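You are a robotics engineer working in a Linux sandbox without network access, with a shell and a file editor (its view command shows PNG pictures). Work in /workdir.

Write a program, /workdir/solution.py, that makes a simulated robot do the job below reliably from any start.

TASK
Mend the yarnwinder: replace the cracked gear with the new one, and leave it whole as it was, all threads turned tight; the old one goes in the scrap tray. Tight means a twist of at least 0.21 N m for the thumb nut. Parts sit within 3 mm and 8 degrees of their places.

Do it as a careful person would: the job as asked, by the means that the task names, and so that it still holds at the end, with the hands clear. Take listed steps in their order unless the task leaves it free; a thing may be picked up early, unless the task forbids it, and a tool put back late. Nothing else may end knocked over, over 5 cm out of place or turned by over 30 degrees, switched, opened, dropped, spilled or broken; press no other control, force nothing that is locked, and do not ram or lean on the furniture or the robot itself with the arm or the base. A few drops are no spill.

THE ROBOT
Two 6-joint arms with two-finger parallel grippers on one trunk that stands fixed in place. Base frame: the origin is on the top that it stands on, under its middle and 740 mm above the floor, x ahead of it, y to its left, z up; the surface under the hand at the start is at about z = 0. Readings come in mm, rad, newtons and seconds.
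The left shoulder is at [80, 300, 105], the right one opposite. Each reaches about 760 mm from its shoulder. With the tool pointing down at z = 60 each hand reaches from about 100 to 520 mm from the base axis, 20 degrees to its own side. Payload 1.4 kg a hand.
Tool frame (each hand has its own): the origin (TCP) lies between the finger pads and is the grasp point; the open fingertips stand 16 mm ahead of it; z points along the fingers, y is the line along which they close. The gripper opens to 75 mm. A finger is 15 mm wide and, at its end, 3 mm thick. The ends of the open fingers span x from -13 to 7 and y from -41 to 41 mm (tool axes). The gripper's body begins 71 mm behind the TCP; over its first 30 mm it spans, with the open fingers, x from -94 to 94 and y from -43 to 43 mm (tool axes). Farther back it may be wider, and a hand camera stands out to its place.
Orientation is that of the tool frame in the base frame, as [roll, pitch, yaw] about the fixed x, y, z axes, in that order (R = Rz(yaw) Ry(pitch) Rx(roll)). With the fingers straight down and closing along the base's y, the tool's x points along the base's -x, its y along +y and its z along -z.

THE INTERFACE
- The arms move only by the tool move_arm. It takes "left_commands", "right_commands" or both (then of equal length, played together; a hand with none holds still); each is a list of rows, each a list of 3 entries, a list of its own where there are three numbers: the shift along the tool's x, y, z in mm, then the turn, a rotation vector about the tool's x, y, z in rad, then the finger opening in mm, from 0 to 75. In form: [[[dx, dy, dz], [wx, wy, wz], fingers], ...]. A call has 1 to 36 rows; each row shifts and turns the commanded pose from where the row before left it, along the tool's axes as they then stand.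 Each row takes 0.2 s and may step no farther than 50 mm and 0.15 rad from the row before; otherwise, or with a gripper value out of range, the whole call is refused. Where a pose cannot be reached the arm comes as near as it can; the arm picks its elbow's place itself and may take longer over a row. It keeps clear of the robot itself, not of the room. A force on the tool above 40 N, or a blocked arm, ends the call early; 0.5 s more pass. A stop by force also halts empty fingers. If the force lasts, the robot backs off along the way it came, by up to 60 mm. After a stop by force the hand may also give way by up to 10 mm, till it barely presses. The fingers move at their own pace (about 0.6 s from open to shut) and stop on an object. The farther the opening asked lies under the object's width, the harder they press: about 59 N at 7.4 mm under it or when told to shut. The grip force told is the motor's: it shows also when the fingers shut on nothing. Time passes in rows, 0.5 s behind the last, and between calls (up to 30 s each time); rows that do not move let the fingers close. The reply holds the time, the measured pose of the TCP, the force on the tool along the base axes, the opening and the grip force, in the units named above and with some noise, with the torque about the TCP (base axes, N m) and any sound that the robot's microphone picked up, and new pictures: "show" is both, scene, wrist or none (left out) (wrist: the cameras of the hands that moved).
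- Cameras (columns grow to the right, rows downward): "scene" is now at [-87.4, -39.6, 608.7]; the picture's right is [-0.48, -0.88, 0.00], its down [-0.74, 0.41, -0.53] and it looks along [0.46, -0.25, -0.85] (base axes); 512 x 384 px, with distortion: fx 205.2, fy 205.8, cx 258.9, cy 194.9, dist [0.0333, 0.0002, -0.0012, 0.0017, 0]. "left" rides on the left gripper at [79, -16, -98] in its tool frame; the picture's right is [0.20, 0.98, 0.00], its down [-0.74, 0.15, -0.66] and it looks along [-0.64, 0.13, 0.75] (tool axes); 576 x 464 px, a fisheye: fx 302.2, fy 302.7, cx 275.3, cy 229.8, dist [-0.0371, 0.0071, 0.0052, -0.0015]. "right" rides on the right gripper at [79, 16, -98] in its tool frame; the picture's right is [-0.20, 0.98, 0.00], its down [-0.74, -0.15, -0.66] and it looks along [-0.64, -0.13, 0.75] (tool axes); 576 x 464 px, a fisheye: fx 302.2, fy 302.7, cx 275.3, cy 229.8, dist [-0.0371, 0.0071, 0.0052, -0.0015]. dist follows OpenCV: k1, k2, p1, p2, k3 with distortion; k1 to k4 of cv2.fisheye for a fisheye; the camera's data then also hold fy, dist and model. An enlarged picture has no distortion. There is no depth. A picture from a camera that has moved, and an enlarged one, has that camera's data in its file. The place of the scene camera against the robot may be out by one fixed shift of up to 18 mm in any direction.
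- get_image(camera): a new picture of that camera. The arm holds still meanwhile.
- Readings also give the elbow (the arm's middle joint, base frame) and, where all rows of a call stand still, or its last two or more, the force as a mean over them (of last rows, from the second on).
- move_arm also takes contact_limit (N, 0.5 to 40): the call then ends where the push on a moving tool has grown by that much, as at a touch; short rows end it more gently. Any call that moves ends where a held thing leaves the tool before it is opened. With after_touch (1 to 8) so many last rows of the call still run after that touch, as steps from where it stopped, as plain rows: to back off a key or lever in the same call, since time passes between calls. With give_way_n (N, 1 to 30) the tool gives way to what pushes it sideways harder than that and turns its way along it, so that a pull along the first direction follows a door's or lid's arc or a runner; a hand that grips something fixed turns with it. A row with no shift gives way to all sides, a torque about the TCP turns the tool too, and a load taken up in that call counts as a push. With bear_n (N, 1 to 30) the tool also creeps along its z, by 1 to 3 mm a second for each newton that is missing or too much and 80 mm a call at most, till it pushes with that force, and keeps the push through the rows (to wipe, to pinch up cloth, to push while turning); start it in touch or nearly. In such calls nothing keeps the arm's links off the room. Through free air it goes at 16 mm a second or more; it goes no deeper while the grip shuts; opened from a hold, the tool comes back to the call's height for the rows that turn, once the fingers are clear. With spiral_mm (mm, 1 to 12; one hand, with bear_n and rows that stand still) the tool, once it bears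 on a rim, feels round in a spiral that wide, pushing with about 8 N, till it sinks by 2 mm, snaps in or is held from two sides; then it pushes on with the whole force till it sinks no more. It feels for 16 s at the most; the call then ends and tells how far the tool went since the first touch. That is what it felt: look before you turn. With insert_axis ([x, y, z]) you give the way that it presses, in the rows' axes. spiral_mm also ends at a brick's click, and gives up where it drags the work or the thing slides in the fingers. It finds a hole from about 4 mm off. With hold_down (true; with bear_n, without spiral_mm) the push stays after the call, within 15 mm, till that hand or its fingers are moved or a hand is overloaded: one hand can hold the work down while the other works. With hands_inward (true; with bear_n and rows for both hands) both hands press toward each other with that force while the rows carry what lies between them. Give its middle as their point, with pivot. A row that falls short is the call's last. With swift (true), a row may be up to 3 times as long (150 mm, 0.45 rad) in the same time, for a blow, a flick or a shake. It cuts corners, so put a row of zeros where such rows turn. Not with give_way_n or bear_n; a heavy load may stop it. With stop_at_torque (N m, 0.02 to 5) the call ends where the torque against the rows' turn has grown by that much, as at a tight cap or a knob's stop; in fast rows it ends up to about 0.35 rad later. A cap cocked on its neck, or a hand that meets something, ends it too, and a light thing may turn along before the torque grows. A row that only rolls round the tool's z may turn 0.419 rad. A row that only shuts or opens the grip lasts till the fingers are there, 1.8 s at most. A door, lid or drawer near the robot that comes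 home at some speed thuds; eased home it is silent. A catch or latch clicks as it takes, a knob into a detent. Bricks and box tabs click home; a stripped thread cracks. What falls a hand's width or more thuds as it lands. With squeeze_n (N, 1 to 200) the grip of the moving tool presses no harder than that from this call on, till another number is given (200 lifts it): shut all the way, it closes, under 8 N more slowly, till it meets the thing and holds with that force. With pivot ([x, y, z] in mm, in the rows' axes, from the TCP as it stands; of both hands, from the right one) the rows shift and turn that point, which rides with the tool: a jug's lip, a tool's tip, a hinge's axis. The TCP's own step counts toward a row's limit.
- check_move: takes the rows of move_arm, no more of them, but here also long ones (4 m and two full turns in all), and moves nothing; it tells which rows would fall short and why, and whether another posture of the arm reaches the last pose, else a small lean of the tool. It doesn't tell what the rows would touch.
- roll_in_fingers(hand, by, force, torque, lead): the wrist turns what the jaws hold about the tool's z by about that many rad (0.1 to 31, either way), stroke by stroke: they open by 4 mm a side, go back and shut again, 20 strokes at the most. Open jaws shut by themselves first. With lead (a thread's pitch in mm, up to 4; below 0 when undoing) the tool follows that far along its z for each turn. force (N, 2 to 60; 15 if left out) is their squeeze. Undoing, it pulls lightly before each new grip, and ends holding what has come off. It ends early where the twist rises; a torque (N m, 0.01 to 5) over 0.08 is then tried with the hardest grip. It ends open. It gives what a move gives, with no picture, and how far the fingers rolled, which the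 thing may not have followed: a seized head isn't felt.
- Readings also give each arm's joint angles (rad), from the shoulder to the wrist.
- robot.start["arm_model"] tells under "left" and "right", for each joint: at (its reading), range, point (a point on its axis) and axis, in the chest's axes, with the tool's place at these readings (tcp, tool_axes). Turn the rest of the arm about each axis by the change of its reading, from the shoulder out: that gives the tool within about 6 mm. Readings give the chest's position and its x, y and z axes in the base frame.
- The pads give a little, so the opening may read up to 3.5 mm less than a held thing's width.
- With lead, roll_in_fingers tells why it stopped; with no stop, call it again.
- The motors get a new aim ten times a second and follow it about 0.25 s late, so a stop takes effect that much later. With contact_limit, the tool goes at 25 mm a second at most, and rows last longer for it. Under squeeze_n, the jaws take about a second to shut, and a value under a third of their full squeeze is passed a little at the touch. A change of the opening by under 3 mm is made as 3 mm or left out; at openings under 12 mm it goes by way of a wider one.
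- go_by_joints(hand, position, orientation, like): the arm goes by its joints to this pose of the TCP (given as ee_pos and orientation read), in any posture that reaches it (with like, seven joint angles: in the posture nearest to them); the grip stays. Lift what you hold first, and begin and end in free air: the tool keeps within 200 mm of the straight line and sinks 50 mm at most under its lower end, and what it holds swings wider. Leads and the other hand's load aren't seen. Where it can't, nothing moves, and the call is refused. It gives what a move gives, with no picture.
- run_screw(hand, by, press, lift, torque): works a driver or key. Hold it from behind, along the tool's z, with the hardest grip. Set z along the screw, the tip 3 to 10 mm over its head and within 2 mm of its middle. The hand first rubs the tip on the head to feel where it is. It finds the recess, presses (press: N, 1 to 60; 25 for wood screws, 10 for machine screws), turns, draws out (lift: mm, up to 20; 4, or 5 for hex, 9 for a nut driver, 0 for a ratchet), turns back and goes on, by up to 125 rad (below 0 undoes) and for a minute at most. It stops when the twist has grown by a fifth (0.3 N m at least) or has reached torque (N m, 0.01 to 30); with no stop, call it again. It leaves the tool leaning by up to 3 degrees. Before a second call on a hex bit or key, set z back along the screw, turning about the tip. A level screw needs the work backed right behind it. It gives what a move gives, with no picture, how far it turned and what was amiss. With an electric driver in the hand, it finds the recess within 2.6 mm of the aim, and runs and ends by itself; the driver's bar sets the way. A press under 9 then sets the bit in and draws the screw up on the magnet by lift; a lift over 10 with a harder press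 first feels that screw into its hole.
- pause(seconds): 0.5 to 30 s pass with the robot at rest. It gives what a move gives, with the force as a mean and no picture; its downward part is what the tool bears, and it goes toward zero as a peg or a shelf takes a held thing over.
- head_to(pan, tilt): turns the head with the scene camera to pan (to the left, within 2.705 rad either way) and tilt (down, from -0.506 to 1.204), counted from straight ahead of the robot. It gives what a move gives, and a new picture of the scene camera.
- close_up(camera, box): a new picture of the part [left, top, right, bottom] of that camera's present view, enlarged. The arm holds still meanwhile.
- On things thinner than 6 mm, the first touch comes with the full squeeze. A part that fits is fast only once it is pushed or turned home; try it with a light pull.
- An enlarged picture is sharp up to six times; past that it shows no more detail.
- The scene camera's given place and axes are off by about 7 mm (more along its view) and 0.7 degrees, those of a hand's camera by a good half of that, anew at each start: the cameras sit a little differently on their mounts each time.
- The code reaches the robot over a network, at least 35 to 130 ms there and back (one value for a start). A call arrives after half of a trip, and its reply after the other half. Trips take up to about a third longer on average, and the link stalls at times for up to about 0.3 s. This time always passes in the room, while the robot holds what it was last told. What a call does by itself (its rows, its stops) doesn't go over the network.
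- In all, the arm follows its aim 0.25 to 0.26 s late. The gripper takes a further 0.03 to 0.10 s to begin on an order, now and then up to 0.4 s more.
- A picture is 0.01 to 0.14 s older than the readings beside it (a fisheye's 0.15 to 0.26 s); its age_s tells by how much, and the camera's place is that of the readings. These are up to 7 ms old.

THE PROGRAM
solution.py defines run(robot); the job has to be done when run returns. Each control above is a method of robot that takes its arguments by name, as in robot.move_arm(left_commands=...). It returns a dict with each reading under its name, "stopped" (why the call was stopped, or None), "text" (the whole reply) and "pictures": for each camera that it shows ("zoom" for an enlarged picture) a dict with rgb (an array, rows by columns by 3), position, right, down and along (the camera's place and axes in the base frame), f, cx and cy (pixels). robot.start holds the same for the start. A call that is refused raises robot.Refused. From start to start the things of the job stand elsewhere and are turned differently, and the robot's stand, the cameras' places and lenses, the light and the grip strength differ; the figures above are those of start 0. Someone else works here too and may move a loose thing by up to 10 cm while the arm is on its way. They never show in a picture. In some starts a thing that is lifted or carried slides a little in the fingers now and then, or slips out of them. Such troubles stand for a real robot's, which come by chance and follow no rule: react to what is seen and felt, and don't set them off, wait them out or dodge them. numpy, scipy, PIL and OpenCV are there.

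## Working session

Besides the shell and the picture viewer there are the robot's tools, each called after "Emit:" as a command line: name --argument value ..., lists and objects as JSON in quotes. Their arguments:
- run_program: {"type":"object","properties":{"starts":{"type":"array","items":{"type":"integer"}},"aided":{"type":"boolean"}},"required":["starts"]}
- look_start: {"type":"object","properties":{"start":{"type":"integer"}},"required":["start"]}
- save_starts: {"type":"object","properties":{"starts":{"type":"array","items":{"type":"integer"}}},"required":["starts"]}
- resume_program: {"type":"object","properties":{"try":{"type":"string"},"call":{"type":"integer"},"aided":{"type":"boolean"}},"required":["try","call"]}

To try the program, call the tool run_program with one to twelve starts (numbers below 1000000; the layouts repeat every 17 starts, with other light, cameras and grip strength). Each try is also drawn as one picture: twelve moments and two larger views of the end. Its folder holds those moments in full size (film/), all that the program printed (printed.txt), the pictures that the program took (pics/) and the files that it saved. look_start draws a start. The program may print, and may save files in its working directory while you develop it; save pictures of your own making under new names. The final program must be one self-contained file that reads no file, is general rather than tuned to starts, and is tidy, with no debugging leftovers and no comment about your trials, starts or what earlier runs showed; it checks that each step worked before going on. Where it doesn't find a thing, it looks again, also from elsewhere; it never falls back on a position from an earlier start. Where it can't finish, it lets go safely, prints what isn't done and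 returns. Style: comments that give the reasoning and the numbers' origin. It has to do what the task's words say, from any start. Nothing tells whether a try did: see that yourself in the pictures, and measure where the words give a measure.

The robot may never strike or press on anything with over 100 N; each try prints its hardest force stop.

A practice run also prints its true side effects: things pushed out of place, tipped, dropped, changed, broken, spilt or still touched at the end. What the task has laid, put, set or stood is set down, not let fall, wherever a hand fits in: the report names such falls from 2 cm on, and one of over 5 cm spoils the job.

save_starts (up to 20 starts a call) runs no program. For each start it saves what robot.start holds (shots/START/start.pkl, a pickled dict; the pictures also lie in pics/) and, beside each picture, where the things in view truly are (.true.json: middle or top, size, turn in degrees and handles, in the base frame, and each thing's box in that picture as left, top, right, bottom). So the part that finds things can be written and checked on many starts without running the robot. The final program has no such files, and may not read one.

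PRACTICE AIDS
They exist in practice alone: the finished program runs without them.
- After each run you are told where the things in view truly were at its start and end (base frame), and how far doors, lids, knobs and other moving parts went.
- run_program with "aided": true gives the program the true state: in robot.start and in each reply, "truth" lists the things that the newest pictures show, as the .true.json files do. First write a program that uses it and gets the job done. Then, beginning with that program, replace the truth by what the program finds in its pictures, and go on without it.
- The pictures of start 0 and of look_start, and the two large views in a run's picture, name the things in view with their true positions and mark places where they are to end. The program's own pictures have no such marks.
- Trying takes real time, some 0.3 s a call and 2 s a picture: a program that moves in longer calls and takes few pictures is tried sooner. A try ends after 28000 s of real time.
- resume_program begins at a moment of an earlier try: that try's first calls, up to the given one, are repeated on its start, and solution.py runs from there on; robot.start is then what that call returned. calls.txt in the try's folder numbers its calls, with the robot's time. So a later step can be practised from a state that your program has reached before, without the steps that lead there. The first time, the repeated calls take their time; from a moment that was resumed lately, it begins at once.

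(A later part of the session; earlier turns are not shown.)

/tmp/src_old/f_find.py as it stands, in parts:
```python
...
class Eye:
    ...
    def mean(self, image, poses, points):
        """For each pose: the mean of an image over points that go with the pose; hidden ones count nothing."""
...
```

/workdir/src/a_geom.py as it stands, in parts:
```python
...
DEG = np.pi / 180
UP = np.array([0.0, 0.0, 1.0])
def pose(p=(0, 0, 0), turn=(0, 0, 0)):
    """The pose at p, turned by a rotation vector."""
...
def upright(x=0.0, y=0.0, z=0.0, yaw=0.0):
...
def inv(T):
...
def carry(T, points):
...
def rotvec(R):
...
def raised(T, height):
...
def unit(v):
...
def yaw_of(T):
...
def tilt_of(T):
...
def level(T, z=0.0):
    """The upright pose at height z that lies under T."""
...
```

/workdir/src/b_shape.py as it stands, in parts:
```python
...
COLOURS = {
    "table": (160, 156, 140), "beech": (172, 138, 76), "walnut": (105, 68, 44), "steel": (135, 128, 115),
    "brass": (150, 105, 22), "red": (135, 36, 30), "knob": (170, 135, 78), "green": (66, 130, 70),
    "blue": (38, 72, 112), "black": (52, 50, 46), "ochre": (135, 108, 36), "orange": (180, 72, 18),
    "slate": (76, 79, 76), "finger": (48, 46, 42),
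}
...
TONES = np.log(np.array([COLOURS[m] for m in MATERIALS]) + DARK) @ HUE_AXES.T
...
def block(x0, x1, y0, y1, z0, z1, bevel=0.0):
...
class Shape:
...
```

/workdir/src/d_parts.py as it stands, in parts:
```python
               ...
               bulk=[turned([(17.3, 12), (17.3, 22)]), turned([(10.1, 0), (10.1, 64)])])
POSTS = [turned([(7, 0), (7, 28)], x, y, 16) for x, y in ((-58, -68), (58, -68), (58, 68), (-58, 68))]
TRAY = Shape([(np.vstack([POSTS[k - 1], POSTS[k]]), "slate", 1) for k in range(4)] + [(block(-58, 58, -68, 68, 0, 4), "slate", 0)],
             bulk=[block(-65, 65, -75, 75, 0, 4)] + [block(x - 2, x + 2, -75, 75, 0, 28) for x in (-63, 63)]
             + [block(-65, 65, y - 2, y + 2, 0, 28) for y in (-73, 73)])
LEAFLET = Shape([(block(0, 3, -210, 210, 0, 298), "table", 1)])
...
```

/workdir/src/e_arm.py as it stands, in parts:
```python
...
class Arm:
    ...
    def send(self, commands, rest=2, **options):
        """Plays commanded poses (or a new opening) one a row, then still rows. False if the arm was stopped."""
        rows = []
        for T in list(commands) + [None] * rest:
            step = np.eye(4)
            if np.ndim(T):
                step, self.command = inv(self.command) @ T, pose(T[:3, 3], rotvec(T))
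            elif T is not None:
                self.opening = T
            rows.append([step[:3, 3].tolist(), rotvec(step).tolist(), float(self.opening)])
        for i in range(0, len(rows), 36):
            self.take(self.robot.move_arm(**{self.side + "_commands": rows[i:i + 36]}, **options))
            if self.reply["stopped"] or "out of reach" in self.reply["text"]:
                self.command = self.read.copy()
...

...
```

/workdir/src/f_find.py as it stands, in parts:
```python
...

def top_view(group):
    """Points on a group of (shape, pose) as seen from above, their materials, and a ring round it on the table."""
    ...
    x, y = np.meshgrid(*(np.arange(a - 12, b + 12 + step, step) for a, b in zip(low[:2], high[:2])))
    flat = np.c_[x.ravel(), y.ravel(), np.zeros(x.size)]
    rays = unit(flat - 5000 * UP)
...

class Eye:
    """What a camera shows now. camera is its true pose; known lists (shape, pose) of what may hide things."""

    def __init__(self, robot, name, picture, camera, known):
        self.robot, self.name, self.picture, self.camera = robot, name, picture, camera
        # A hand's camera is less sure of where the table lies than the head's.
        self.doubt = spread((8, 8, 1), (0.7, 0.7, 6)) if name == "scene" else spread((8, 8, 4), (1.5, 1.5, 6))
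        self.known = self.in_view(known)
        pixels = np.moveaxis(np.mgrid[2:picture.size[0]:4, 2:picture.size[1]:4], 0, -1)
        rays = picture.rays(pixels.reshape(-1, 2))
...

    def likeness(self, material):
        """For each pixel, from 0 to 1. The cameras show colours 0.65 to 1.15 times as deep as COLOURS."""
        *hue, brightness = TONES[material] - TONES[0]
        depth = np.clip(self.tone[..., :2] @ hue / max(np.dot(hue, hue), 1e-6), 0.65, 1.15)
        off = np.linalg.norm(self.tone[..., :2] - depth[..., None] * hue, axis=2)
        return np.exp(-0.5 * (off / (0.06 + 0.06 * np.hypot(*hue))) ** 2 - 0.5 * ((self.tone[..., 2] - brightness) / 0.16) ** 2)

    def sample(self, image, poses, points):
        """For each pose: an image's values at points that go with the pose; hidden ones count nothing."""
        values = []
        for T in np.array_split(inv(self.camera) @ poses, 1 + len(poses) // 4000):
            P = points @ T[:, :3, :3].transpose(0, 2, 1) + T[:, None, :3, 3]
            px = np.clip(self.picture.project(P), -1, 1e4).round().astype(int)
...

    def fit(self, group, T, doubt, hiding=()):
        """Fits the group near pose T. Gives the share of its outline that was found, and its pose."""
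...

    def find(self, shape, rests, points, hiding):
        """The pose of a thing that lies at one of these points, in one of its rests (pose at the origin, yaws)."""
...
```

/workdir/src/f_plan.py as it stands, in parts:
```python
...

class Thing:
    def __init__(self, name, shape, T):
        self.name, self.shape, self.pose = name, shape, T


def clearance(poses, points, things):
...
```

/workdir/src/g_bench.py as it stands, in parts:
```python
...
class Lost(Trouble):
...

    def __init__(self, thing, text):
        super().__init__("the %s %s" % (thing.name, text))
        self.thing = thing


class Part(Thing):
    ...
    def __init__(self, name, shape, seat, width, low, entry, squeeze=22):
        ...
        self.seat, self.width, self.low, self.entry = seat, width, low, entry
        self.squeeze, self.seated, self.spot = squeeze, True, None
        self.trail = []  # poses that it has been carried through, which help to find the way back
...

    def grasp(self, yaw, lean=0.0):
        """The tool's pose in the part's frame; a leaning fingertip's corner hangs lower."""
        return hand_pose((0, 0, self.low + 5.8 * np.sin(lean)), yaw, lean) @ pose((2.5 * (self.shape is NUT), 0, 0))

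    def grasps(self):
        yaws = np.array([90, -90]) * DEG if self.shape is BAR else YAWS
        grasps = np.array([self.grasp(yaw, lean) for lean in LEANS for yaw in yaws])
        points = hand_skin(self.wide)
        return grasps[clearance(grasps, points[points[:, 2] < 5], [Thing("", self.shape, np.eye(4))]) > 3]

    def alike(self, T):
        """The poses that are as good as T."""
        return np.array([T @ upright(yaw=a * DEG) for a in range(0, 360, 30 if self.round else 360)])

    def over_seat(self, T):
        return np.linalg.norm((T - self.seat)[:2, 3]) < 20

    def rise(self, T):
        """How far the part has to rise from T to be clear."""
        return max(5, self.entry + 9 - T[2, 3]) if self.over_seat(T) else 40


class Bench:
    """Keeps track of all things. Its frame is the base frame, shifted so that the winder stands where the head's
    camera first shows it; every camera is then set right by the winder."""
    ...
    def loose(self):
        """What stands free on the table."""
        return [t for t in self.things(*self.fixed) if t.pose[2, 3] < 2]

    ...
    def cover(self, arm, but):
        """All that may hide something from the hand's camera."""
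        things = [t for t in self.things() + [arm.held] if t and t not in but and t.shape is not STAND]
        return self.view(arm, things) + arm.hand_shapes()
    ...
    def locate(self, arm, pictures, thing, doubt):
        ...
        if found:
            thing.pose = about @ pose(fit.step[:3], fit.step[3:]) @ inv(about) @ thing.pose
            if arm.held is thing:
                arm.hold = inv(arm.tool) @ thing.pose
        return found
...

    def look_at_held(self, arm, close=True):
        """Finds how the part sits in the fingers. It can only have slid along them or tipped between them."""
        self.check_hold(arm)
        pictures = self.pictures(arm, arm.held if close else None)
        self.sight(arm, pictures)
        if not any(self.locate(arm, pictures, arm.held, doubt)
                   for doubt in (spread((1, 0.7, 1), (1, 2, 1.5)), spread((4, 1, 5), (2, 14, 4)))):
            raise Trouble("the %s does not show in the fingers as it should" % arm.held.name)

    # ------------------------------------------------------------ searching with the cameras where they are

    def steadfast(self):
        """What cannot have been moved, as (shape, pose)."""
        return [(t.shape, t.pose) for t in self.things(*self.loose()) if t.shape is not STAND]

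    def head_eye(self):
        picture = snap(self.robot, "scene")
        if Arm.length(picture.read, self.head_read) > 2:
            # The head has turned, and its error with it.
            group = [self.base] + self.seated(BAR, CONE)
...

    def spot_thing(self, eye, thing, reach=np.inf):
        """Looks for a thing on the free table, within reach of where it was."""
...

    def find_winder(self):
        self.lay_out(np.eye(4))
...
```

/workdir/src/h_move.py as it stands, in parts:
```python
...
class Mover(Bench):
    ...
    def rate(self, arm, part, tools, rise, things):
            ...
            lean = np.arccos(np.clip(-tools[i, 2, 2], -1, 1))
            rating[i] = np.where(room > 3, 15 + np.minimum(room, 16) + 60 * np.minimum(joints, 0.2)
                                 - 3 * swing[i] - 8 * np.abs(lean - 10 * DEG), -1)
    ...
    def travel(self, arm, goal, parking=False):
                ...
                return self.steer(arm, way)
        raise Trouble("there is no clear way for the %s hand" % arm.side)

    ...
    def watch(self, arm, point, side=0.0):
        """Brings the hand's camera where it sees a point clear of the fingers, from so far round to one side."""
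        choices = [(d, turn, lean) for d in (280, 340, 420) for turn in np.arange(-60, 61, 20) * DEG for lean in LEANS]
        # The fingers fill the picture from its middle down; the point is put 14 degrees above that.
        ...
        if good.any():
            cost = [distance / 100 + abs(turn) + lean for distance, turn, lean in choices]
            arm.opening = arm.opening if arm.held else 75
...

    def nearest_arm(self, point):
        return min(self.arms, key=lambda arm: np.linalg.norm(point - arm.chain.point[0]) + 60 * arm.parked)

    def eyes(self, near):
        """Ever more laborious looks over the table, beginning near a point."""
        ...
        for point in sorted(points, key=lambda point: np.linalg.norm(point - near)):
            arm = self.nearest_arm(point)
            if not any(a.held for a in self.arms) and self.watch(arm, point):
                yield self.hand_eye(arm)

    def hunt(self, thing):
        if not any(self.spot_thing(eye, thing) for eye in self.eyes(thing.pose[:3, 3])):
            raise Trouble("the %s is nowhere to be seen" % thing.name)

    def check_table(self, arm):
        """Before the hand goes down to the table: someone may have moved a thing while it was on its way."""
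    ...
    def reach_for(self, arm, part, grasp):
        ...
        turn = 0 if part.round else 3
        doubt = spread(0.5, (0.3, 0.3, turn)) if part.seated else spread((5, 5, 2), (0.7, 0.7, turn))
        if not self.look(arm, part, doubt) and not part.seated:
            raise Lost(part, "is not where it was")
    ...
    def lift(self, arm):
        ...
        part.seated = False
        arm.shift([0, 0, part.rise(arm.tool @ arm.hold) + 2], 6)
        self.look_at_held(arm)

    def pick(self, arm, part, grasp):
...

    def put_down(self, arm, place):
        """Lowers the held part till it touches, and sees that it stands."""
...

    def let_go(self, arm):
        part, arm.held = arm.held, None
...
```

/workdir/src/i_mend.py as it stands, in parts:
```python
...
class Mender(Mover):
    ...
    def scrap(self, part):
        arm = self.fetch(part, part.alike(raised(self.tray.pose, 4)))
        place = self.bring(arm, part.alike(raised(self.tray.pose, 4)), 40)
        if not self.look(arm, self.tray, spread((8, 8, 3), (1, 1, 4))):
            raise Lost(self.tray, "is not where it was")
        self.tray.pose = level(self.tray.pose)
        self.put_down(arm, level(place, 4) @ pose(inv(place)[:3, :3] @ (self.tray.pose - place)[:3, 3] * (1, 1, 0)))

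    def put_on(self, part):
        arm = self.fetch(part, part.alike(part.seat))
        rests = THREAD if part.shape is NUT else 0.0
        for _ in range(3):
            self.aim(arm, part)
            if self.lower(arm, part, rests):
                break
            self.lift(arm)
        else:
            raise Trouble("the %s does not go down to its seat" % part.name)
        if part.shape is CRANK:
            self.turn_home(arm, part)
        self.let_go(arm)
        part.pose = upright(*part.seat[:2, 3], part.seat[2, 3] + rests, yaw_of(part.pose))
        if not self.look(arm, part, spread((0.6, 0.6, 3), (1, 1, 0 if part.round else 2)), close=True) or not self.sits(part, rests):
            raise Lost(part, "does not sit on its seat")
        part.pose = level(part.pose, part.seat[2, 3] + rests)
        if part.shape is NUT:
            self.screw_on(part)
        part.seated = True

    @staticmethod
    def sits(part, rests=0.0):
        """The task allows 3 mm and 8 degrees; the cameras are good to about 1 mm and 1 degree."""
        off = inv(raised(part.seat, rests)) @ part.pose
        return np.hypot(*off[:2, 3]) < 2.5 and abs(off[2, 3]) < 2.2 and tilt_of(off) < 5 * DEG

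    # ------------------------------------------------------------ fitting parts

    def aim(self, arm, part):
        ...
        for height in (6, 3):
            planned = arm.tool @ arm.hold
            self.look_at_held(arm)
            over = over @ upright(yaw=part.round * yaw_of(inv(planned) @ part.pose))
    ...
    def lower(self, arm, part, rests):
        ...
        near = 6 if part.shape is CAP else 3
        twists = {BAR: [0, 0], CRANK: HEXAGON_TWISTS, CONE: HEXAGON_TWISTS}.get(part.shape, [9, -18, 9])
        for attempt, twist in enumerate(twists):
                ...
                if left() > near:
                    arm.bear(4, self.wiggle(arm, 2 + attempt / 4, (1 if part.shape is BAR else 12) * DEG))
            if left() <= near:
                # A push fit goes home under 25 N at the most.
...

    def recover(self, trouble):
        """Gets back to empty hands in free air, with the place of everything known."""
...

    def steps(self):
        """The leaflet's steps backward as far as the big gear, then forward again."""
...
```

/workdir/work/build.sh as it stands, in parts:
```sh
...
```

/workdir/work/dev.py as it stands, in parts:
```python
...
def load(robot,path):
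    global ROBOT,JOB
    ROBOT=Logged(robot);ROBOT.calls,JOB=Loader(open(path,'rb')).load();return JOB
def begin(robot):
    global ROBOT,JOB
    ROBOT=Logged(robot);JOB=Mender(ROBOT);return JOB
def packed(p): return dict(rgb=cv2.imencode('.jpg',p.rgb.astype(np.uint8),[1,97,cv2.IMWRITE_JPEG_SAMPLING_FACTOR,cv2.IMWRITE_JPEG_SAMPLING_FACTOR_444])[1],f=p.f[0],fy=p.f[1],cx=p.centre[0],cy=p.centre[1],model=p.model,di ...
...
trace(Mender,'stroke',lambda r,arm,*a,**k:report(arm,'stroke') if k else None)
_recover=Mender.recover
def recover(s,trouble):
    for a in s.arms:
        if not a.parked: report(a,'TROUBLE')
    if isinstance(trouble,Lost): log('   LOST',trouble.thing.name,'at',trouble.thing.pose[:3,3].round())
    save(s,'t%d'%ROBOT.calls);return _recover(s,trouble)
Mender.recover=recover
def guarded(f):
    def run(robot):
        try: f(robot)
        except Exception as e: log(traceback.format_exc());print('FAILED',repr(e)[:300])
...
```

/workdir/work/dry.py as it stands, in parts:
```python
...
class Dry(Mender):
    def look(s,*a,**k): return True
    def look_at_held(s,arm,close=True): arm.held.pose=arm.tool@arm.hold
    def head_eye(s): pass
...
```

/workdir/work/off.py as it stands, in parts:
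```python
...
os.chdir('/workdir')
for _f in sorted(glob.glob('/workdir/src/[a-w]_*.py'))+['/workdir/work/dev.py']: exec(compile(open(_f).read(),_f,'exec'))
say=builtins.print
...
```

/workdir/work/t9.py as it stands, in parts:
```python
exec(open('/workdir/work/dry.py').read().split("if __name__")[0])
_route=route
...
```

View /workdir/work/a.png

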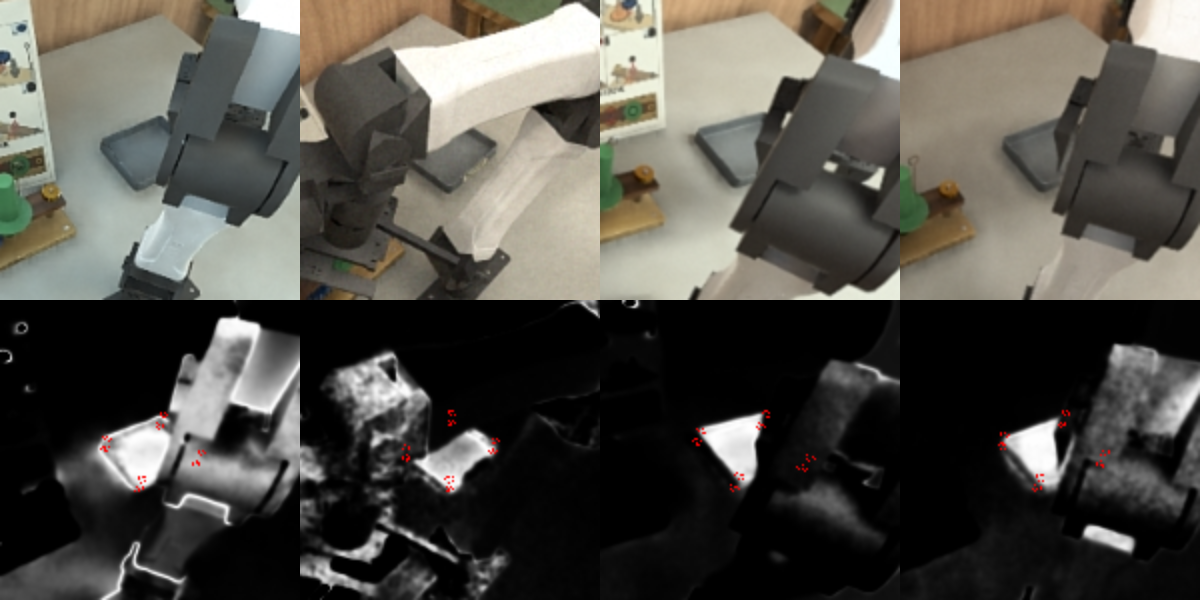

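```bash
cd /workdir && cp -r src work/src_ctx5 && cat > /tmp/e.py <<'EOF'
exec(open('/workdir/work/ed.py').read())
# ---- colours
sub('src/b_shape.py','"slate": (76, 79, 76)','"slate": (90, 93, 90)')
between('src/f_find.py','    def likeness(self','    def sample(','''    def likeness(self, material):
        """For each pixel, from 0 to 1. The cameras show colours 0.65 to 1.15 times as deep as COLOURS."""
        if material not in self.maps:
            *hue, brightness = TONES[material] - TONES[0]
            depth = np.clip(self.tone[..., :2] @ hue / max(np.dot(hue, hue), 1e-6), 0.65, 1.15)
            off = np.linalg.norm(self.tone[..., :2] - depth[..., None] * hue, axis=2)
            # Grain blurs the hue of dark things, and shading that of deep colours.
            off /= 0.022 * np.exp(-brightness / 0.6) + 0.09 * np.hypot(*hue)
            self.maps[material] = np.exp(-0.5 * off ** 2 - 0.5 * ((self.tone[..., 2] - brightness) / 0.16) ** 2)
        return self.maps[material]

''')
sub('src/f_find.py','''        # A hand's camera is less sure of where the table lies than the head's.
        self.doubt = spread((8, 8, 1), (0.7, 0.7, 6)) if name == "scene" else spread((8, 8, 4), (1.5, 1.5, 6))
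        self.known = self.in_view(known)
''','''        self.known, self.maps = self.in_view(known), {}
''')
sub('src/f_find.py','''    def fit(self, group, T, doubt, hiding=()):''','''    def shows_in_place(self, thing):
        """Whether some of the thing's place is in view, and shows its colours."""
        group, poses = [(thing.shape, np.eye(4))], thing.pose[None]
        share = self.sample(np.ones(self.tone.shape[:2]), poses, top_view(group)[0]).mean()
        return share > 0.15 and self.colour_match(group, poses)[0] > 0.3 * share

    def fit(self, group, T, doubt, hiding=()):''')
between('src/f_find.py','    def find(self, shape',None,'''    def find(self, shape, guesses, hiding, flat):
        """The pose of a thing, or None. Each guess is a way to lie and the upright poses to try it in.
        What is not known to lie flat on the table may be some 8 degrees from the nearest guess."""
        # A hand's camera is less sure of where the table lies than the head's.
        doubt = spread((8, 8, 1), (0.7, 0.7, 6)) if self.name == "scene" else spread((8, 8, 4), (1.5, 1.5, 6))
        found = []
        for rest, poses in guesses:
            score = self.colour_match([(shape, rest)], poses)
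            found += [(score[k], poses[k], rest) for k in peaks(poses, score, 2 if flat else 1, 40) if score[k] > 0.25]
        least, best = 0.66, None
        for score, T, rest in sorted(found, key=lambda f: -f[0])[:3 if flat else 6]:
            if least < (0.85 if flat else 0.93):
                quality, T = self.fit([(shape, rest)], T, doubt if flat else spread((6, 6, 3), 6),
                                      [(other, inv(T) @ U) for other, U in hiding])
                if quality > least and tilt_of(T) < (6 if flat else 25) * DEG:
                    least, best = quality, (level(T) if flat else T) @ rest
        return best
''')
sub('src/f_find.py','''def top_view(group):''','''def from_above(group, x, y):
    """The topmost points of a group of (shape, pose) over these places, and their materials."""
    rays = unit(np.c_[x.ravel(), y.ravel(), np.full(x.size, -1e5)])
    depth, material, _ = cast([(shape, raised(T, -1e5)) for shape, T in group], rays)
    return np.c_[x.ravel(), y.ravel(), np.maximum(0, 1e5 + rays[:, 2] * depth)], material


def lowered(poses, points, group):
    """Lowers poses till one of the points that go with them meets the table or a group of (shape, pose)."""
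    P = points @ poses[:, :3, :3].transpose(0, 2, 1) + poses[:, None, :3, 3]
    low, high = P.min((0, 1))[:2], P.max((0, 1))[:2]
    x, y = np.mgrid[low[0]:high[0] + 4:4, low[1]:high[1] + 4:4]
    ground = from_above(group, x, y)[0][:, 2].reshape(x.shape)
    i, j = np.moveaxis(((P[..., :2] - low) / 4).round().astype(int), -1, 0)
    poses[:, 2, 3] += (ground[i, j] - P[..., 2]).max(1)
    return poses


def top_view(group):''')
between('src/f_find.py','    flat = np.c_[x.ravel(), y.ravel(), np.zeros(x.size)]','\n\nclass Eye','''    points, material = from_above(group, x, y)
    hit = material > 0
    beside = np.linalg.norm(points[:, None, :2] - points[hit, :2], axis=2).min(1)
    return points[hit], material[hit], points[(beside > 6) & (beside < 8 + 1.5 * step)]
''')

# ---- bench
sub('src/g_bench.py','''    def __init__(self, thing, text):
        super().__init__("the %s %s" % (thing.name, text))
        self.thing = thing
''','''    def __init__(self, thing, text):
        super().__init__("the %s %s" % (thing.name, text))
        thing.lost = True
''')
sub('src/f_plan.py','''        self.name, self.shape, self.pose = name, shape, T
''','''        self.name, self.shape, self.pose = name, shape, T
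        self.lost, self.doubt = False, None  # doubt: the covariance that the last look left
''')
between('src/g_bench.py','    def grasp(self, yaw','    def alike(','''    def grasp(self, yaw, lean=0.0):
        """The tool's pose in the part's frame. A leaning fingertip's corner hangs lower; coming from the side or
        from below, the fingertips have to reach past the part's middle."""
        height = self.low + 5.8 * abs(np.sin(lean)) + 9 * max(0, -np.cos(lean))
        return hand_pose((0, 0, height), yaw, lean) @ pose((2.5 * (self.shape is NUT), 0, 4 * (abs(np.sin(lean)) > 0.7)))

    def grasps(self, leans=LEANS):
        yaws = np.array([90, -90]) * DEG if self.shape is BAR else YAWS
        grasps = np.array([self.grasp(yaw, lean) for lean in leans for yaw in yaws])
        points = hand_skin(self.wide)
        return grasps[clearance(grasps, points[points[:, 2] < 5], [Thing("", self.shape, np.eye(4))]) > 3]

    def tumbles(self):
        """Ways to lie after a fall, every way up; about the vertical they may be turned any way."""
        if self.shape is BAR:
            turns = [(0, 0), (6, 0), (-6, 0), (15, 0), (-15, 0), (0, 20), (0, -20), (0, 45), (0, -45), (0, 90)]
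        elif self.round:
            turns = [(tilt, 0) for tilt in (0, 14, 28, 42, 90, 110, 180)]
        else:
            turns = [(0, 0), (20, 0), (-20, 0), (0, 20), (0, -20), (0, 45), (0, -45), (0, -140)]
            turns += [(side * tilt, 0) for side in (1, -1) for tilt in (45, 80, 100)]
        return [pose(turn=np.array([*turn, 0]) * DEG) for turn in turns]

''')
sub('src/g_bench.py','''        return np.linalg.norm((T - self.seat)[:2, 3]) < 20
''','''        return np.linalg.norm((T - self.seat)[:2, 3]) < 12 and tilt_of(T) < 20 * DEG
''')
sub('src/g_bench.py','''        return max(5, self.entry + 9 - T[2, 3]) if self.over_seat(T) else 40
''','''        return max(5, self.entry + 9 - T[2, 3]) if self.over_seat(T) else np.clip(100 - T[2, 3], 15, 40)
''')
sub('src/g_bench.py','''            thing.pose = about @ pose(fit.step[:3], fit.step[3:]) @ inv(about) @ thing.pose
''','''            thing.pose = about @ pose(fit.step[:3], fit.step[3:]) @ inv(about) @ thing.pose
            thing.doubt = np.linalg.inv(fit.information + np.linalg.inv(doubt))
''')
between('src/g_bench.py','    def look_at_held(','    # ------------------------------------------------------------ searching','''    def look_at_held(self, arm, close=True):
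        """Whether the part shows in the fingers. It can only have slid along them or tipped between them."""
        self.check_hold(arm)
        pictures, hold = self.pictures(arm, arm.held if close else None), arm.hold
        self.sight(arm, pictures)
        if self.locate(arm, pictures, arm.held, spread((1, 0.7, 1), (1, 2, 1.5))):
            return True
        for tip in (0, 30, -30, 60, -60, 90, -90):
            arm.hold = pose((0, 0, 10), (0, tip * DEG, 0)) @ pose((0, 0, -10)) @ hold
            if self.locate(arm, pictures, arm.held, spread((4, 1, 5), (2, 14, 4))):
                return True
        arm.hold = hold
        return False

    def need_held(self, arm):
        if not self.look_at_held(arm):
            raise Trouble("the %s does not show in the fingers as it should" % arm.held.name)

''')
between('src/g_bench.py','    def spot_thing(','    def find_winder(','''    def spot_thing(self, eye, thing, reach=np.inf, flat=True):
        """Looks for a thing within reach of where it was: flat on the free table, or else lying anyhow on anything."""
        points = TABLE[np.linalg.norm((TABLE - thing.pose[:3, 3])[:, :2], axis=1) < reach]
        points = thinned(points, 14 if thing.shape in (TRAY, BAR) else 7)
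        if flat:
            points = points[clearance(standing(points), np.array([2 * UP]), self.things(thing)) > 6]
            # The tray is nearly square and the bar's ends are alike, so each is tried both ways.
            turns, yaws = {TRAY: ((0, 90), range(-45, 45, 15)), BAR: ((0, 180), range(-90, 90, 6)),
                           CRANK: ((0,), range(0, 360, 15))}.get(thing.shape, ((0,), (0,)))
            guesses = [(upright(yaw=turn * DEG), standing(points, np.array(yaws) * DEG)) for turn in turns]
        else:
            # A fall leaves the bar pointing about as it did.
            yaws = yaw_of(thing.pose) + np.array(range(-30, 31, 6) if thing.shape is BAR else range(0, 360, 30)) * DEG
            below = [(t.shape, t.pose) for t in self.things(thing) if t.shape not in (STAND, LEAFLET) and not t.lost]
            guesses = [(rest, lowered(standing(points, yaws), carry(rest, thing.shape.skin), below)) for rest in thing.tumbles()]
        T = eye.find(thing.shape, guesses, [(t.shape, t.pose) for t in self.loose() if t is not thing], flat)
        if T is not None:
            thing.pose = T
        return T is not None

    def review(self, eye):
        """Whether a loose thing has been moved; that may be by up to 100 mm. What is hidden is taken to have stayed."""
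        moved = False
        for thing in self.loose():
            before = thing.pose
            if not eye.shows_in_place(thing) and self.spot_thing(eye, thing, 125):
                if np.linalg.norm((thing.pose - before)[:2, 3]) > 15:
                    moved = True
                else:
                    thing.pose = before
        return moved

''')
sub('src/g_bench.py','for t in self.things(*self.loose()) if t.shape is not STAND]','for t in self.things(*self.loose()) if t.shape is not STAND and not t.lost]')
sub('src/g_bench.py','if t and t not in but and t.shape is not STAND]','if t and t not in but and t.shape is not STAND and not t.lost]')
sub('src/g_bench.py','if t.pose[2, 3] < 2]','if t.pose[2, 3] < 2 and not t.lost]')

# ---- arm
sub('src/e_arm.py','''        rows = []
        for T in list(commands) + [None] * rest:
            step = np.eye(4)
            if np.ndim(T):
                step, self.command = inv(self.command) @ T, pose(T[:3, 3], rotvec(T))
            elif T is not None:
                self.opening = T
            rows.append([step[:3, 3].tolist(), rotvec(step).tolist(), float(self.opening)])
        for i in range(0, len(rows), 36):
            self.take(self.robot.move_arm(**{self.side + "_commands": rows[i:i + 36]}, **options))
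            if self.reply''','''        commands = list(commands) + [None] * rest
        for i in range(0, len(commands), 36):
            rows, command = [], self.command
            for T in commands[i:i + 36]:
                step = np.eye(4)
                if np.ndim(T):
                    step, command = inv(command) @ T, pose(T[:3, 3], rotvec(T))
                elif T is not None:
                    self.opening = T
                rows.append([step[:3, 3].tolist(), rotvec(step).tolist(), float(self.opening)])
            self.take(self.robot.move_arm(**{self.side + "_commands": rows}, **options))
            self.command = command
            if self.reply''')

# ---- mover
sub('src/h_move.py','np.where(room > 3, 15 +','np.where((room > 3) & (lowest(tools[i], points) > -2), 15 +')
sub('src/h_move.py','''            rating[i] = np.where((room > 3) & (lowest(tools[i], points) > -2), 15 + np.minimum(room, 16) + 60 * np.minimum(joints, 0.2)
                                 - 3 * swing[i] - 8 * np.abs(lean - 10 * DEG), -1)''','''            value = 15 + np.minimum(room, 16) + 60 * np.minimum(joints, 0.2) - 3 * swing[i] - 8 * np.abs(lean - 10 * DEG)
            rating[i] = np.where((room > 3) & (lowest(tools[i], points) > -2), value, -1)''')
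sub('src/h_move.py','for d in (280, 340, 420) for turn','for d in (230, 280, 340, 420) for turn')
sub('src/h_move.py','cost = [distance / 100 +','cost = [abs(distance - 280) / 60 +')
between('src/h_move.py','    def nearest_arm(','    def eyes(','''    def watcher(self, point, side=0.0):
        """Has the nearer hand watch the point, else the other; gives that arm, or None."""
        arms = sorted(self.arms, key=lambda arm: np.linalg.norm(point - arm.chain.point[0]) + 60 * arm.parked)
        return next((arm for arm in arms if self.watch(arm, point, side)), None)

    def inspect(self, thing, doubt, side=0.0):
        """Whether a hand's camera, brought there for the purpose, shows the thing."""
        arm = self.watcher(carry(thing.pose, thing.shape.corners).mean(0), side)
        return bool(arm) and self.look(arm, thing, doubt, close=True)

''')
sub('src/h_move.py','''            arm = self.nearest_arm(point)
            if not any(a.held for a in self.arms) and self.watch(arm, point):
                yield self.hand_eye(arm)''','''            if arm := self.watcher(point):
                yield self.hand_eye(arm)''')
sub('src/h_move.py','''            raise Trouble("the %s is nowhere to be seen" % thing.name)
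''','''            raise Trouble("the %s is nowhere to be seen" % thing.name)
        thing.lost = False
''')
sub('src/h_move.py','''        doubt = spread(0.5, (0.3, 0.3, turn)) if part.seated else spread((5, 5, 2), (0.7, 0.7, turn))
''','''        doubt = (spread(0.5, (0.3, 0.3, turn)) if part.seated else
                 spread((5, 5, 2), (0.7, 0.7, turn)) if part in self.loose() else spread(3, (3, 3, turn)))
''')
sub('src/h_move.py','''        arm.shift([0, 0, part.rise(arm.tool @ arm.hold) + 2], 6)
        self.look_at_held(arm)
''','''        arm.shift([0, 0, part.rise(arm.tool @ arm.hold) + 2], 6)
        self.look_at_held(arm)
''')
between('src/h_move.py','    def put_down(','    def let_go(','''    def put_down(self, arm, place, floor=0.0):
        """Lowers the held part till it touches, and sees that it stands."""
        part = arm.held
        height = 7 if self.look_at_held(arm, close=False) else 35
        self.steer(arm, [raised(place @ inv(arm.hold), height)], 10)
        arm.shift([0, 0, -height - 11], 2, rest=0, contact_limit=5)
        self.check_hold(arm)
        self.let_go(arm)
        part.pose = level(part.pose, floor)
        if not self.look(arm, part, spread((2, 2, 1.5), (0.5, 0.5, 0 if part.round else 3))):
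            raise Lost(part, "did not stay where it was set")
        part.pose = level(part.pose, floor)

    def set_down(self, arm, places):
        place = self.bring(arm, places, 40)
        self.check_table(arm)
        self.put_down(arm, place)

    def free_places(self, arm):
        """Sets of poses to leave the held part in, the best first. If it lies so askew in the fingers that the hand
        cannot stand it up, it is left as nearly upright as may be, to tip onto its foot."""
        part, grasp = arm.held, inv(arm.hold)
        spots = [spot for _, spot in zip(range(40), self.spots(arm, part, self.taken(part)))]
        # The turn that would bring the fingers to point straight down.
        upending = np.cross(grasp[:3, 2], -UP)
        for tilt in np.arange(0, np.arccos(-grasp[2, 2]) + 1e-6, 12 * DEG):
            rest = pose(turn=tilt * unit(upending))
            rest = raised(rest, -carry(rest, part.shape.corners)[:, 2].min())
            rated = [(self.best_place(arm, part, grasp, places @ rest, self.taken(part))[0], cost, places @ rest)
                     for cost, places in spots]
            yield from (places for value, cost, places in sorted(rated, key=lambda r: r[1] - r[0]) if value > 0)

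    def set_aside(self, arm):
        """Sets the held part on the best free place that there is a way to."""
        part = arm.held
        for _, places in zip(range(4), self.free_places(arm)):
            try:
                return self.set_down(arm, places)
            except Blocked:
                pass
        raise Trouble("there is no place to set the %s down" % part.name)

    def pick_up_fallen(self, part):
        """Takes a part that lies askew as nearly from its top as a hand can, and stands it on the table."""
        grasps, plans = part.grasps(np.arange(-180, 180, 10) * DEG), []
        grasps = grasps[(part.pose @ grasps)[:, 2, 2] < -np.cos(42 * DEG)]
        for arm in self.arms if len(grasps) else ():
            rating = self.rate(arm, part, part.pose @ grasps, part.rise(part.pose), self.things(part))
            value = np.where(rating > 0, np.minimum(rating, 25) - 25 * np.maximum(np.arccos(-grasps[:, 2, 2]), 20 * DEG), -np.inf)
            plans.append((value.max() + rating[value.argmax()] / 100, arm, grasps[value.argmax()]))
        value, arm, grasp = max(plans, key=lambda plan: plan[0], default=(-np.inf, None, None))
        if np.isinf(value):
            raise Trouble("no hand can take the %s where it has fallen" % part.name)
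        self.pick(arm, part, grasp)
        self.set_aside(arm)

''')
sub('src/h_move.py','raise Trouble("there is no clear way for the %s hand" % arm.side)','raise Blocked("there is no clear way for the %s hand" % arm.side)')
sub('src/f_plan.py','''class Thing:''','''class Blocked(Trouble):
    """No way was found, and nothing has moved."""


class Thing:''')

# ---- mender
sub('src/i_mend.py','''        self.put_down(arm, level(place, 4) @ pose(inv(place)[:3, :3] @ (self.tray.pose - place)[:3, 3] * (1, 1, 0)))
''','''        self.put_down(arm, upright(*self.tray.pose[:2, 3], TRAY_FLOOR, yaw_of(place)), TRAY_FLOOR)
''')
sub('src/i_mend.py','''        arm = self.fetch(part, part.alike(raised(self.tray.pose, 4)))
        place = self.bring(arm, part.alike(raised(self.tray.pose, 4)), 40)
''','''        places = part.alike(raised(self.tray.pose, TRAY_FLOOR))
        arm = self.fetch(part, places)
        place = self.bring(arm, places, 40)
''')
sub('src/d_parts.py','POSTS = [','TRAY_FLOOR = 4.0\nPOSTS = [')
sub('src/d_parts.py','''TRAY = Shape([(np.vstack([POSTS[k - 1], POSTS[k]]), "slate", 1) for k in range(4)] + [(block(-58, 58, -68, 68, 0, 4), "slate", 0)],
             bulk=[block(-65, 65, -75, 75, 0, 4)] +''','''TRAY = Shape([(np.vstack([POSTS[k - 1], POSTS[k]]), "slate", 1) for k in range(4)]
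             + [(block(-58, 58, -68, 68, 0, TRAY_FLOOR), "slate", 0)],
             bulk=[block(-65, 65, -75, 75, 0, TRAY_FLOOR)] +''')
between('src/i_mend.py','    def put_on(','    @staticmethod\n    def sits(','''    def put_on(self, part):
        if part.shape is not NUT:
            self.fit_on(part, 0.0)
        else:
            if not part.over_seat(part.pose) or (part.pose - part.seat)[2, 3] > THREAD + 2:
                self.fit_on(part, THREAD)
            self.screw_on(part)
        part.seated = True

    def fit_on(self, part, rests):
        """Brings a part from wherever it is onto its axle or studs, down to `rests` above its seat."""
        arm = self.fetch(part, part.alike(part.seat))
        for _ in range(3):
            self.aim(arm, part)
            if self.lower(arm, part, rests):
                break
            self.lift(arm)
        else:
            raise Trouble("the %s does not go down to its seat" % part.name)
        if part.shape is CRANK:
            self.turn_home(arm, part)
        self.let_go(arm)
        part.pose = upright(*part.seat[:2, 3], part.seat[2, 3] + rests, yaw_of(part.pose))
        if not self.look(arm, part, spread((0.6, 0.6, 3), (1, 1, 0 if part.round else 2)), close=True) or not self.sits(part, rests):
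            raise Lost(part, "does not sit on its seat")
        part.pose = level(part.pose, part.seat[2, 3] + rests)

''')
sub('src/i_mend.py','''            planned = arm.tool @ arm.hold
            self.look_at_held(arm)''','''            planned = arm.tool @ arm.hold
            self.need_held(arm)''')
sub('src/i_mend.py','''        for _ in range(3):
            self.look_at_held(arm)
            off''','''        for _ in range(3):
            self.need_held(arm)
            off''')
sub('src/i_mend.py','{BAR: [0, 0], CRANK','{BAR: [0, 0, 0], CRANK')
sub('src/i_mend.py','''                    arm.bear(4, self.wiggle(arm, 2 + attempt / 4, (1 if part.shape is BAR else 12) * DEG))
''','''                    radius, angle = (2.5 + 1.5 * attempt, 1) if part.shape is BAR else (2 + attempt / 4, 12)
                    arm.bear(4, self.wiggle(arm, radius, angle * DEG))
''')
between('src/i_mend.py','    def recover(','    def steps(','''    def free_hands(self):
        """Sets down what is held, and raises the open hands."""
        for arm in self.arms:
            if arm.held:
                self.lift(arm)
                self.set_aside(arm)
            if not arm.parked:
                arm.grip(min(75, max(arm.opening, arm.width + 12)))
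                arm.go([raised(arm.tool, np.clip(135 - arm.tool[2, 3], 5, 60))], 10)

    def recover(self):
        """Gets back to empty hands, with each part standing on the table or on its axle, in a known place."""
        self.free_hands()
        if self.tray.lost:
            self.hunt(self.tray)
        for part in self.parts.values():
            if part.lost:
                self.find_again(part)
        for part in self.parts.values():
            if not (part.seated or part.scrapped or part.over_seat(part.pose) or part in self.loose()):
                self.pick_up_fallen(part)

    def find_again(self, part):
        """Looks for a lost part on its axle, then lying anyhow near where it was, then all over the table."""
        part.seated, was = False, part.pose
        if np.linalg.norm((was - part.seat)[:2, 3]) < 25 and (arm := self.watcher(part.seat[:3, 3])):
            for height in np.arange(part.seat[2, 3], part.entry + 6, 8):
                part.pose = upright(*part.seat[:2, 3], height, yaw_of(was))
                if self.look(arm, part, spread((1, 1, 3), (2, 2, 0 if part.round else 10)), close=True):
                    part.lost = False
                    return
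        for side in (0, 0.8, -0.8):
            part.pose = level(was)
            if arm := self.watcher(carry(part.pose, 20 * UP), side):
                if self.spot_thing(self.hand_eye(arm), part, 70 + 60 * abs(side), flat=False) and self.confirm(part, side):
                    return
        part.pose = level(was)
        self.hunt(part)

    def confirm(self, part, side):
        """One view leaves a part's distance open, so it is checked from two more sides."""
        doubt = spread(6, 5)
        for turn in (0.6, -0.6):
            if self.inspect(part, doubt, side + turn):
                part.lost, doubt = False, part.doubt + spread(1.5, 1)
        if abs(part.pose[2, 3]) < 3 and tilt_of(part.pose) < (2 if part.shape is BAR else 7) * DEG:
            part.pose = level(part.pose)
        return not part.lost

    def persist(self, step, part):
        """Does a step, and if that goes wrong, tidies up and tries again."""
        for attempt in range(7):
            try:
                if attempt:
                    self.recover()
                self.review(self.head_eye())
                return step(part)
            except (Trouble, self.robot.Refused) as trouble:
                print("Setback: %s." % trouble)
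        raise Trouble("seven tries with the %s have failed" % part.name)

    def point_crank(self, crank):
        """Fitting the cone may have turned the gears on."""
        if not crank.seated:
            self.put_on(crank)
        if not self.inspect(crank, spread(0.5, (0.5, 0.5, 10))):
            raise Trouble("the crank does not show on its seat")
        if abs(yaw_of(inv(crank.seat) @ crank.pose)) > 3 * DEG:
            plan = self.best_arm(crank, crank.pose, crank.seat[None])
            if not plan:
                raise Trouble("no hand can turn the crank")
            self.reach_for(plan[0], crank, plan[1])
            self.close_on(plan[0], crank)
            self.turn_home(plan[0], crank)
            self.let_go(plan[0])

''')
sub('src/i_mend.py','''TRAY_FLOOR, yaw_of(place)), TRAY_FLOOR)
''','''TRAY_FLOOR, yaw_of(place)), TRAY_FLOOR)
        part.scrapped = True
''')
sub('src/g_bench.py','self.squeeze, self.seated, self.spot = squeeze, True, None','self.squeeze, self.seated, self.scrapped, self.spot = squeeze, True, False, None')
# harness
between('work/dev.py','_recover=Mender.recover','def guarded','''_recover=Mender.recover
def recover(s):
    for a in s.arms:
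        if not a.parked: report(a,'TROUBLE')
    for t in s.things():
        if t.lost: log('   LOST',t.name,'at',t.pose[:3,3].round())
    save(s,'t%d'%ROBOT.calls);return _recover(s)
Mender.recover=recover
trace(Mender,'find_again',lambda r,s,part:log('   FOUND',part.name,part.pose[:3,3].round(1),*tru(part)))
''')
sub('work/dev.py','''ROBOT.calls,JOB=Loader(open(path,'rb')).load();return JOB''','''ROBOT.calls,JOB=Loader(open(path,'rb')).load()
    for t in JOB.fixed+[JOB.tray]+list(JOB.parts.values()):
        for k,v in dict(lost=False,doubt=None,trail=[],scrapped=t.shape is OLD_GEAR and 2<t.pose[2,3]<6).items(): t.__dict__.setdefault(k,v)
    return JOB''')
sub('work/dry.py','def look_at_held(s,arm,close=True): arm.held.pose=arm.tool@arm.hold','def look_at_held(s,arm,close=True): arm.held.pose=arm.tool@arm.hold;return True')
EOF
python3 /tmp/e.py && work/build.sh work/dev.py work/ex7.py && export OMP_NUM_THREADS=1 && (python3 work/dry.py 0 7 1 & python3 work/dry.py 2 11 13; wait)
```

```text
7 coneR(-115,30) capR(-91,150) cranR(3,198,22) nutR(-139,234) nutR(-104,-400) barR(51,-209,-67) gearR(39,258) carries 18 sim 918 cpu 38 route 23 []
1 coneR(-1,-214) capR(-37,193) cranR(-85,181,0) nutR(-73,241) nutR(-73,-370) barR(-97,1,0) gearR(-181,1) carries 18 sim 793 cpu 25 route 12 []
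11 coneR(-115,-39) capR(-91,164) cranR(-67,212,0) nutR(52,-195) nutR(16,-243) barR(100,104,0) gearR(-91,-387) carries 21 sim 927 cpu 88 route 20 ['Setback: there is no clear way for the right hand.']
13 coneR(-12,-220) capR(-36,187) cranR(-156,55,0) nutR(0,235) nutR(-120,-352) barR(-96,-28,0) gearR(-72,259) carries 18 sim 802 cpu 25 route 12 []
```

```bash
cd /workdir && grep checkpoint runs/019_start15/log.txt | sed -n 7,9p; grep checkpoint runs/019_start3/log.txt | sed -n 8p; cat > work/droplib.py <<'EOF'

def drop(job,name,where,yaw=None,tilt=0,height=25):
    """dev only: let a part fall at a place"""
    part=job.parts[name];log('===== DROP',name,where,tilt);t0=ROBOT.t
    best=(0,);things=job.things(part)
    grasps=part.grasps(np.array([30 if tilt>45 else 10])*DEG)
    for arm in job.arms:
        r=job.rate(arm,part,part.pose@grasps,40,things)
        for k in np.argsort(-r)[:4]:
            if r[k]<=0: break
            g=grasps[k];rest=pose(turn=tilt*DEG*g[:3,1])
            places=standing(np.array([[*where,0.]]),np.arange(0,360,20)*DEG if yaw is None else [yaw*DEG])
            places=raised(lowered(places,carry(rest,part.shape.skin),[(t.shape,t.pose) for t in things if t.shape not in(STAND,LEAFLET)])@rest,height)
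            v=job.rate(arm,part,places@g,5,things)
            if min(v.max(),r[k])>best[0]: best=min(v.max(),r[k]),arm,g,places[v.argmax()]
    if len(best)==1: print('cannot stage',name);return
    _,arm,g,place=best
    job.pick(arm,part,g);job.travel(arm,place@inv(arm.hold));arm.grip(part.wide+10);arm.grip(0)
    try: job.check_hold(arm)
    except Lost: pass
    ROBOT.get_image(camera='scene');log('   TRUTH',[(t['centre'],t['tilt']) for t in LASTTRUTH if t['name']==('thumb nut' if 'nut' in name else name)])
    for k in range(4):
        try: job.recover();print(name,'recovered in %.0f s'%(ROBOT.t-t0),*tru(part));return
        except Trouble as e: print('  setback',e)
    print(name,'NOT RECOVERED');raise Trouble('drop test')
EOF
cat > work/ex8.py <<'EOF'
@guarded
def run(robot):
    job=load(robot,'/workdir/runs/019_start15/ck_07.pkl');P=job.parts;W=job.base.pose
    for p in P.values(): log(p.name,p.pose[:3,3].round())
    at=lambda x,y:carry(W,(x,y,0))[:2]
    drop(job,'left nut',at(-35,-100),height=20)
    drop(job,'axle cap',P['axle cap'].pose[:2,3],tilt=62,height=20)
    drop(job,'double gear',at(-55,-70))
    drop(job,'left nut',P['left nut'].pose[:2,3],tilt=62,height=20)
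    drop(job,'crank',at(-50,105))
    drop(job,'yarn cone',at(-60,-110),height=20)
EOF
work/build.sh work/dev.py work/droplib.py work/ex8.py
```

```text
== checkpoint 06 call 221 t 470.9
== checkpoint 07 call 244 t 513.0
== checkpoint 08 call 265 t 546.3
== checkpoint 07 call 255 t 472.2
```

Emit:
resume_program --try "019_start15" --call 244 --aided true

```text
start 15: the program ran to its end; ended at 742 s after 143 calls; force stops 0; side effects: none; picture: runs/020_start15/film.png
truly, at the start (base frame, mm): new gear middle [377.0, 291.0, 32.0], turned 156.0 degrees; double gear middle [320.0, -30.0, 38.0], turned -90.0 degrees; bridge bar middle [320.0, -30.0, 62.0], turned -90.0 degrees; crank middle [303.0, 22.0, 91.0], turned -90.0 degrees; yarn cone middle [320.0, -75.0, 112.0], turned -90.0 degrees; thumb nut middle [320.0, 95.0, 74.0], turned -90.0 degrees; thumb nut middle [320.0, -155.0, 74.0], turned -90.0 degrees; axle cap middle [320.0, 22.0, 93.0], turned -90.0 degrees; cracked gear middle [320.0, 22.0, 52.0], turned -90.0 degrees; scrap top [360.0, -400.0, 4.0], turned -90.0 degrees; scrap tray middle [360.0, -400.0, 14.0], turned -90.0 degrees; leaflet middle [527.0, -68.0, 133.0], turned -95.0 degrees
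truly, at the end (base frame, mm): 
#299 left nut recovered in 610 s est-true [-0.   0.8 -0.5] yaw 91.9/159 tilt 0.0/0
#354 axle cap recovered in 83 s est-true [-0.4  0.4 -0.7] yaw -89.9/140 tilt 0.0/178
#381   setback no hand can take the double gear where it has fallen
#383   setback no hand can take the double gear where it has fallen
#385   setback no hand can take the double gear where it has fallen
#387   setback no hand can take the double gear where it has fallen
#387 double gear NOT RECOVERED
#387 FAILED Trouble('drop test')
```

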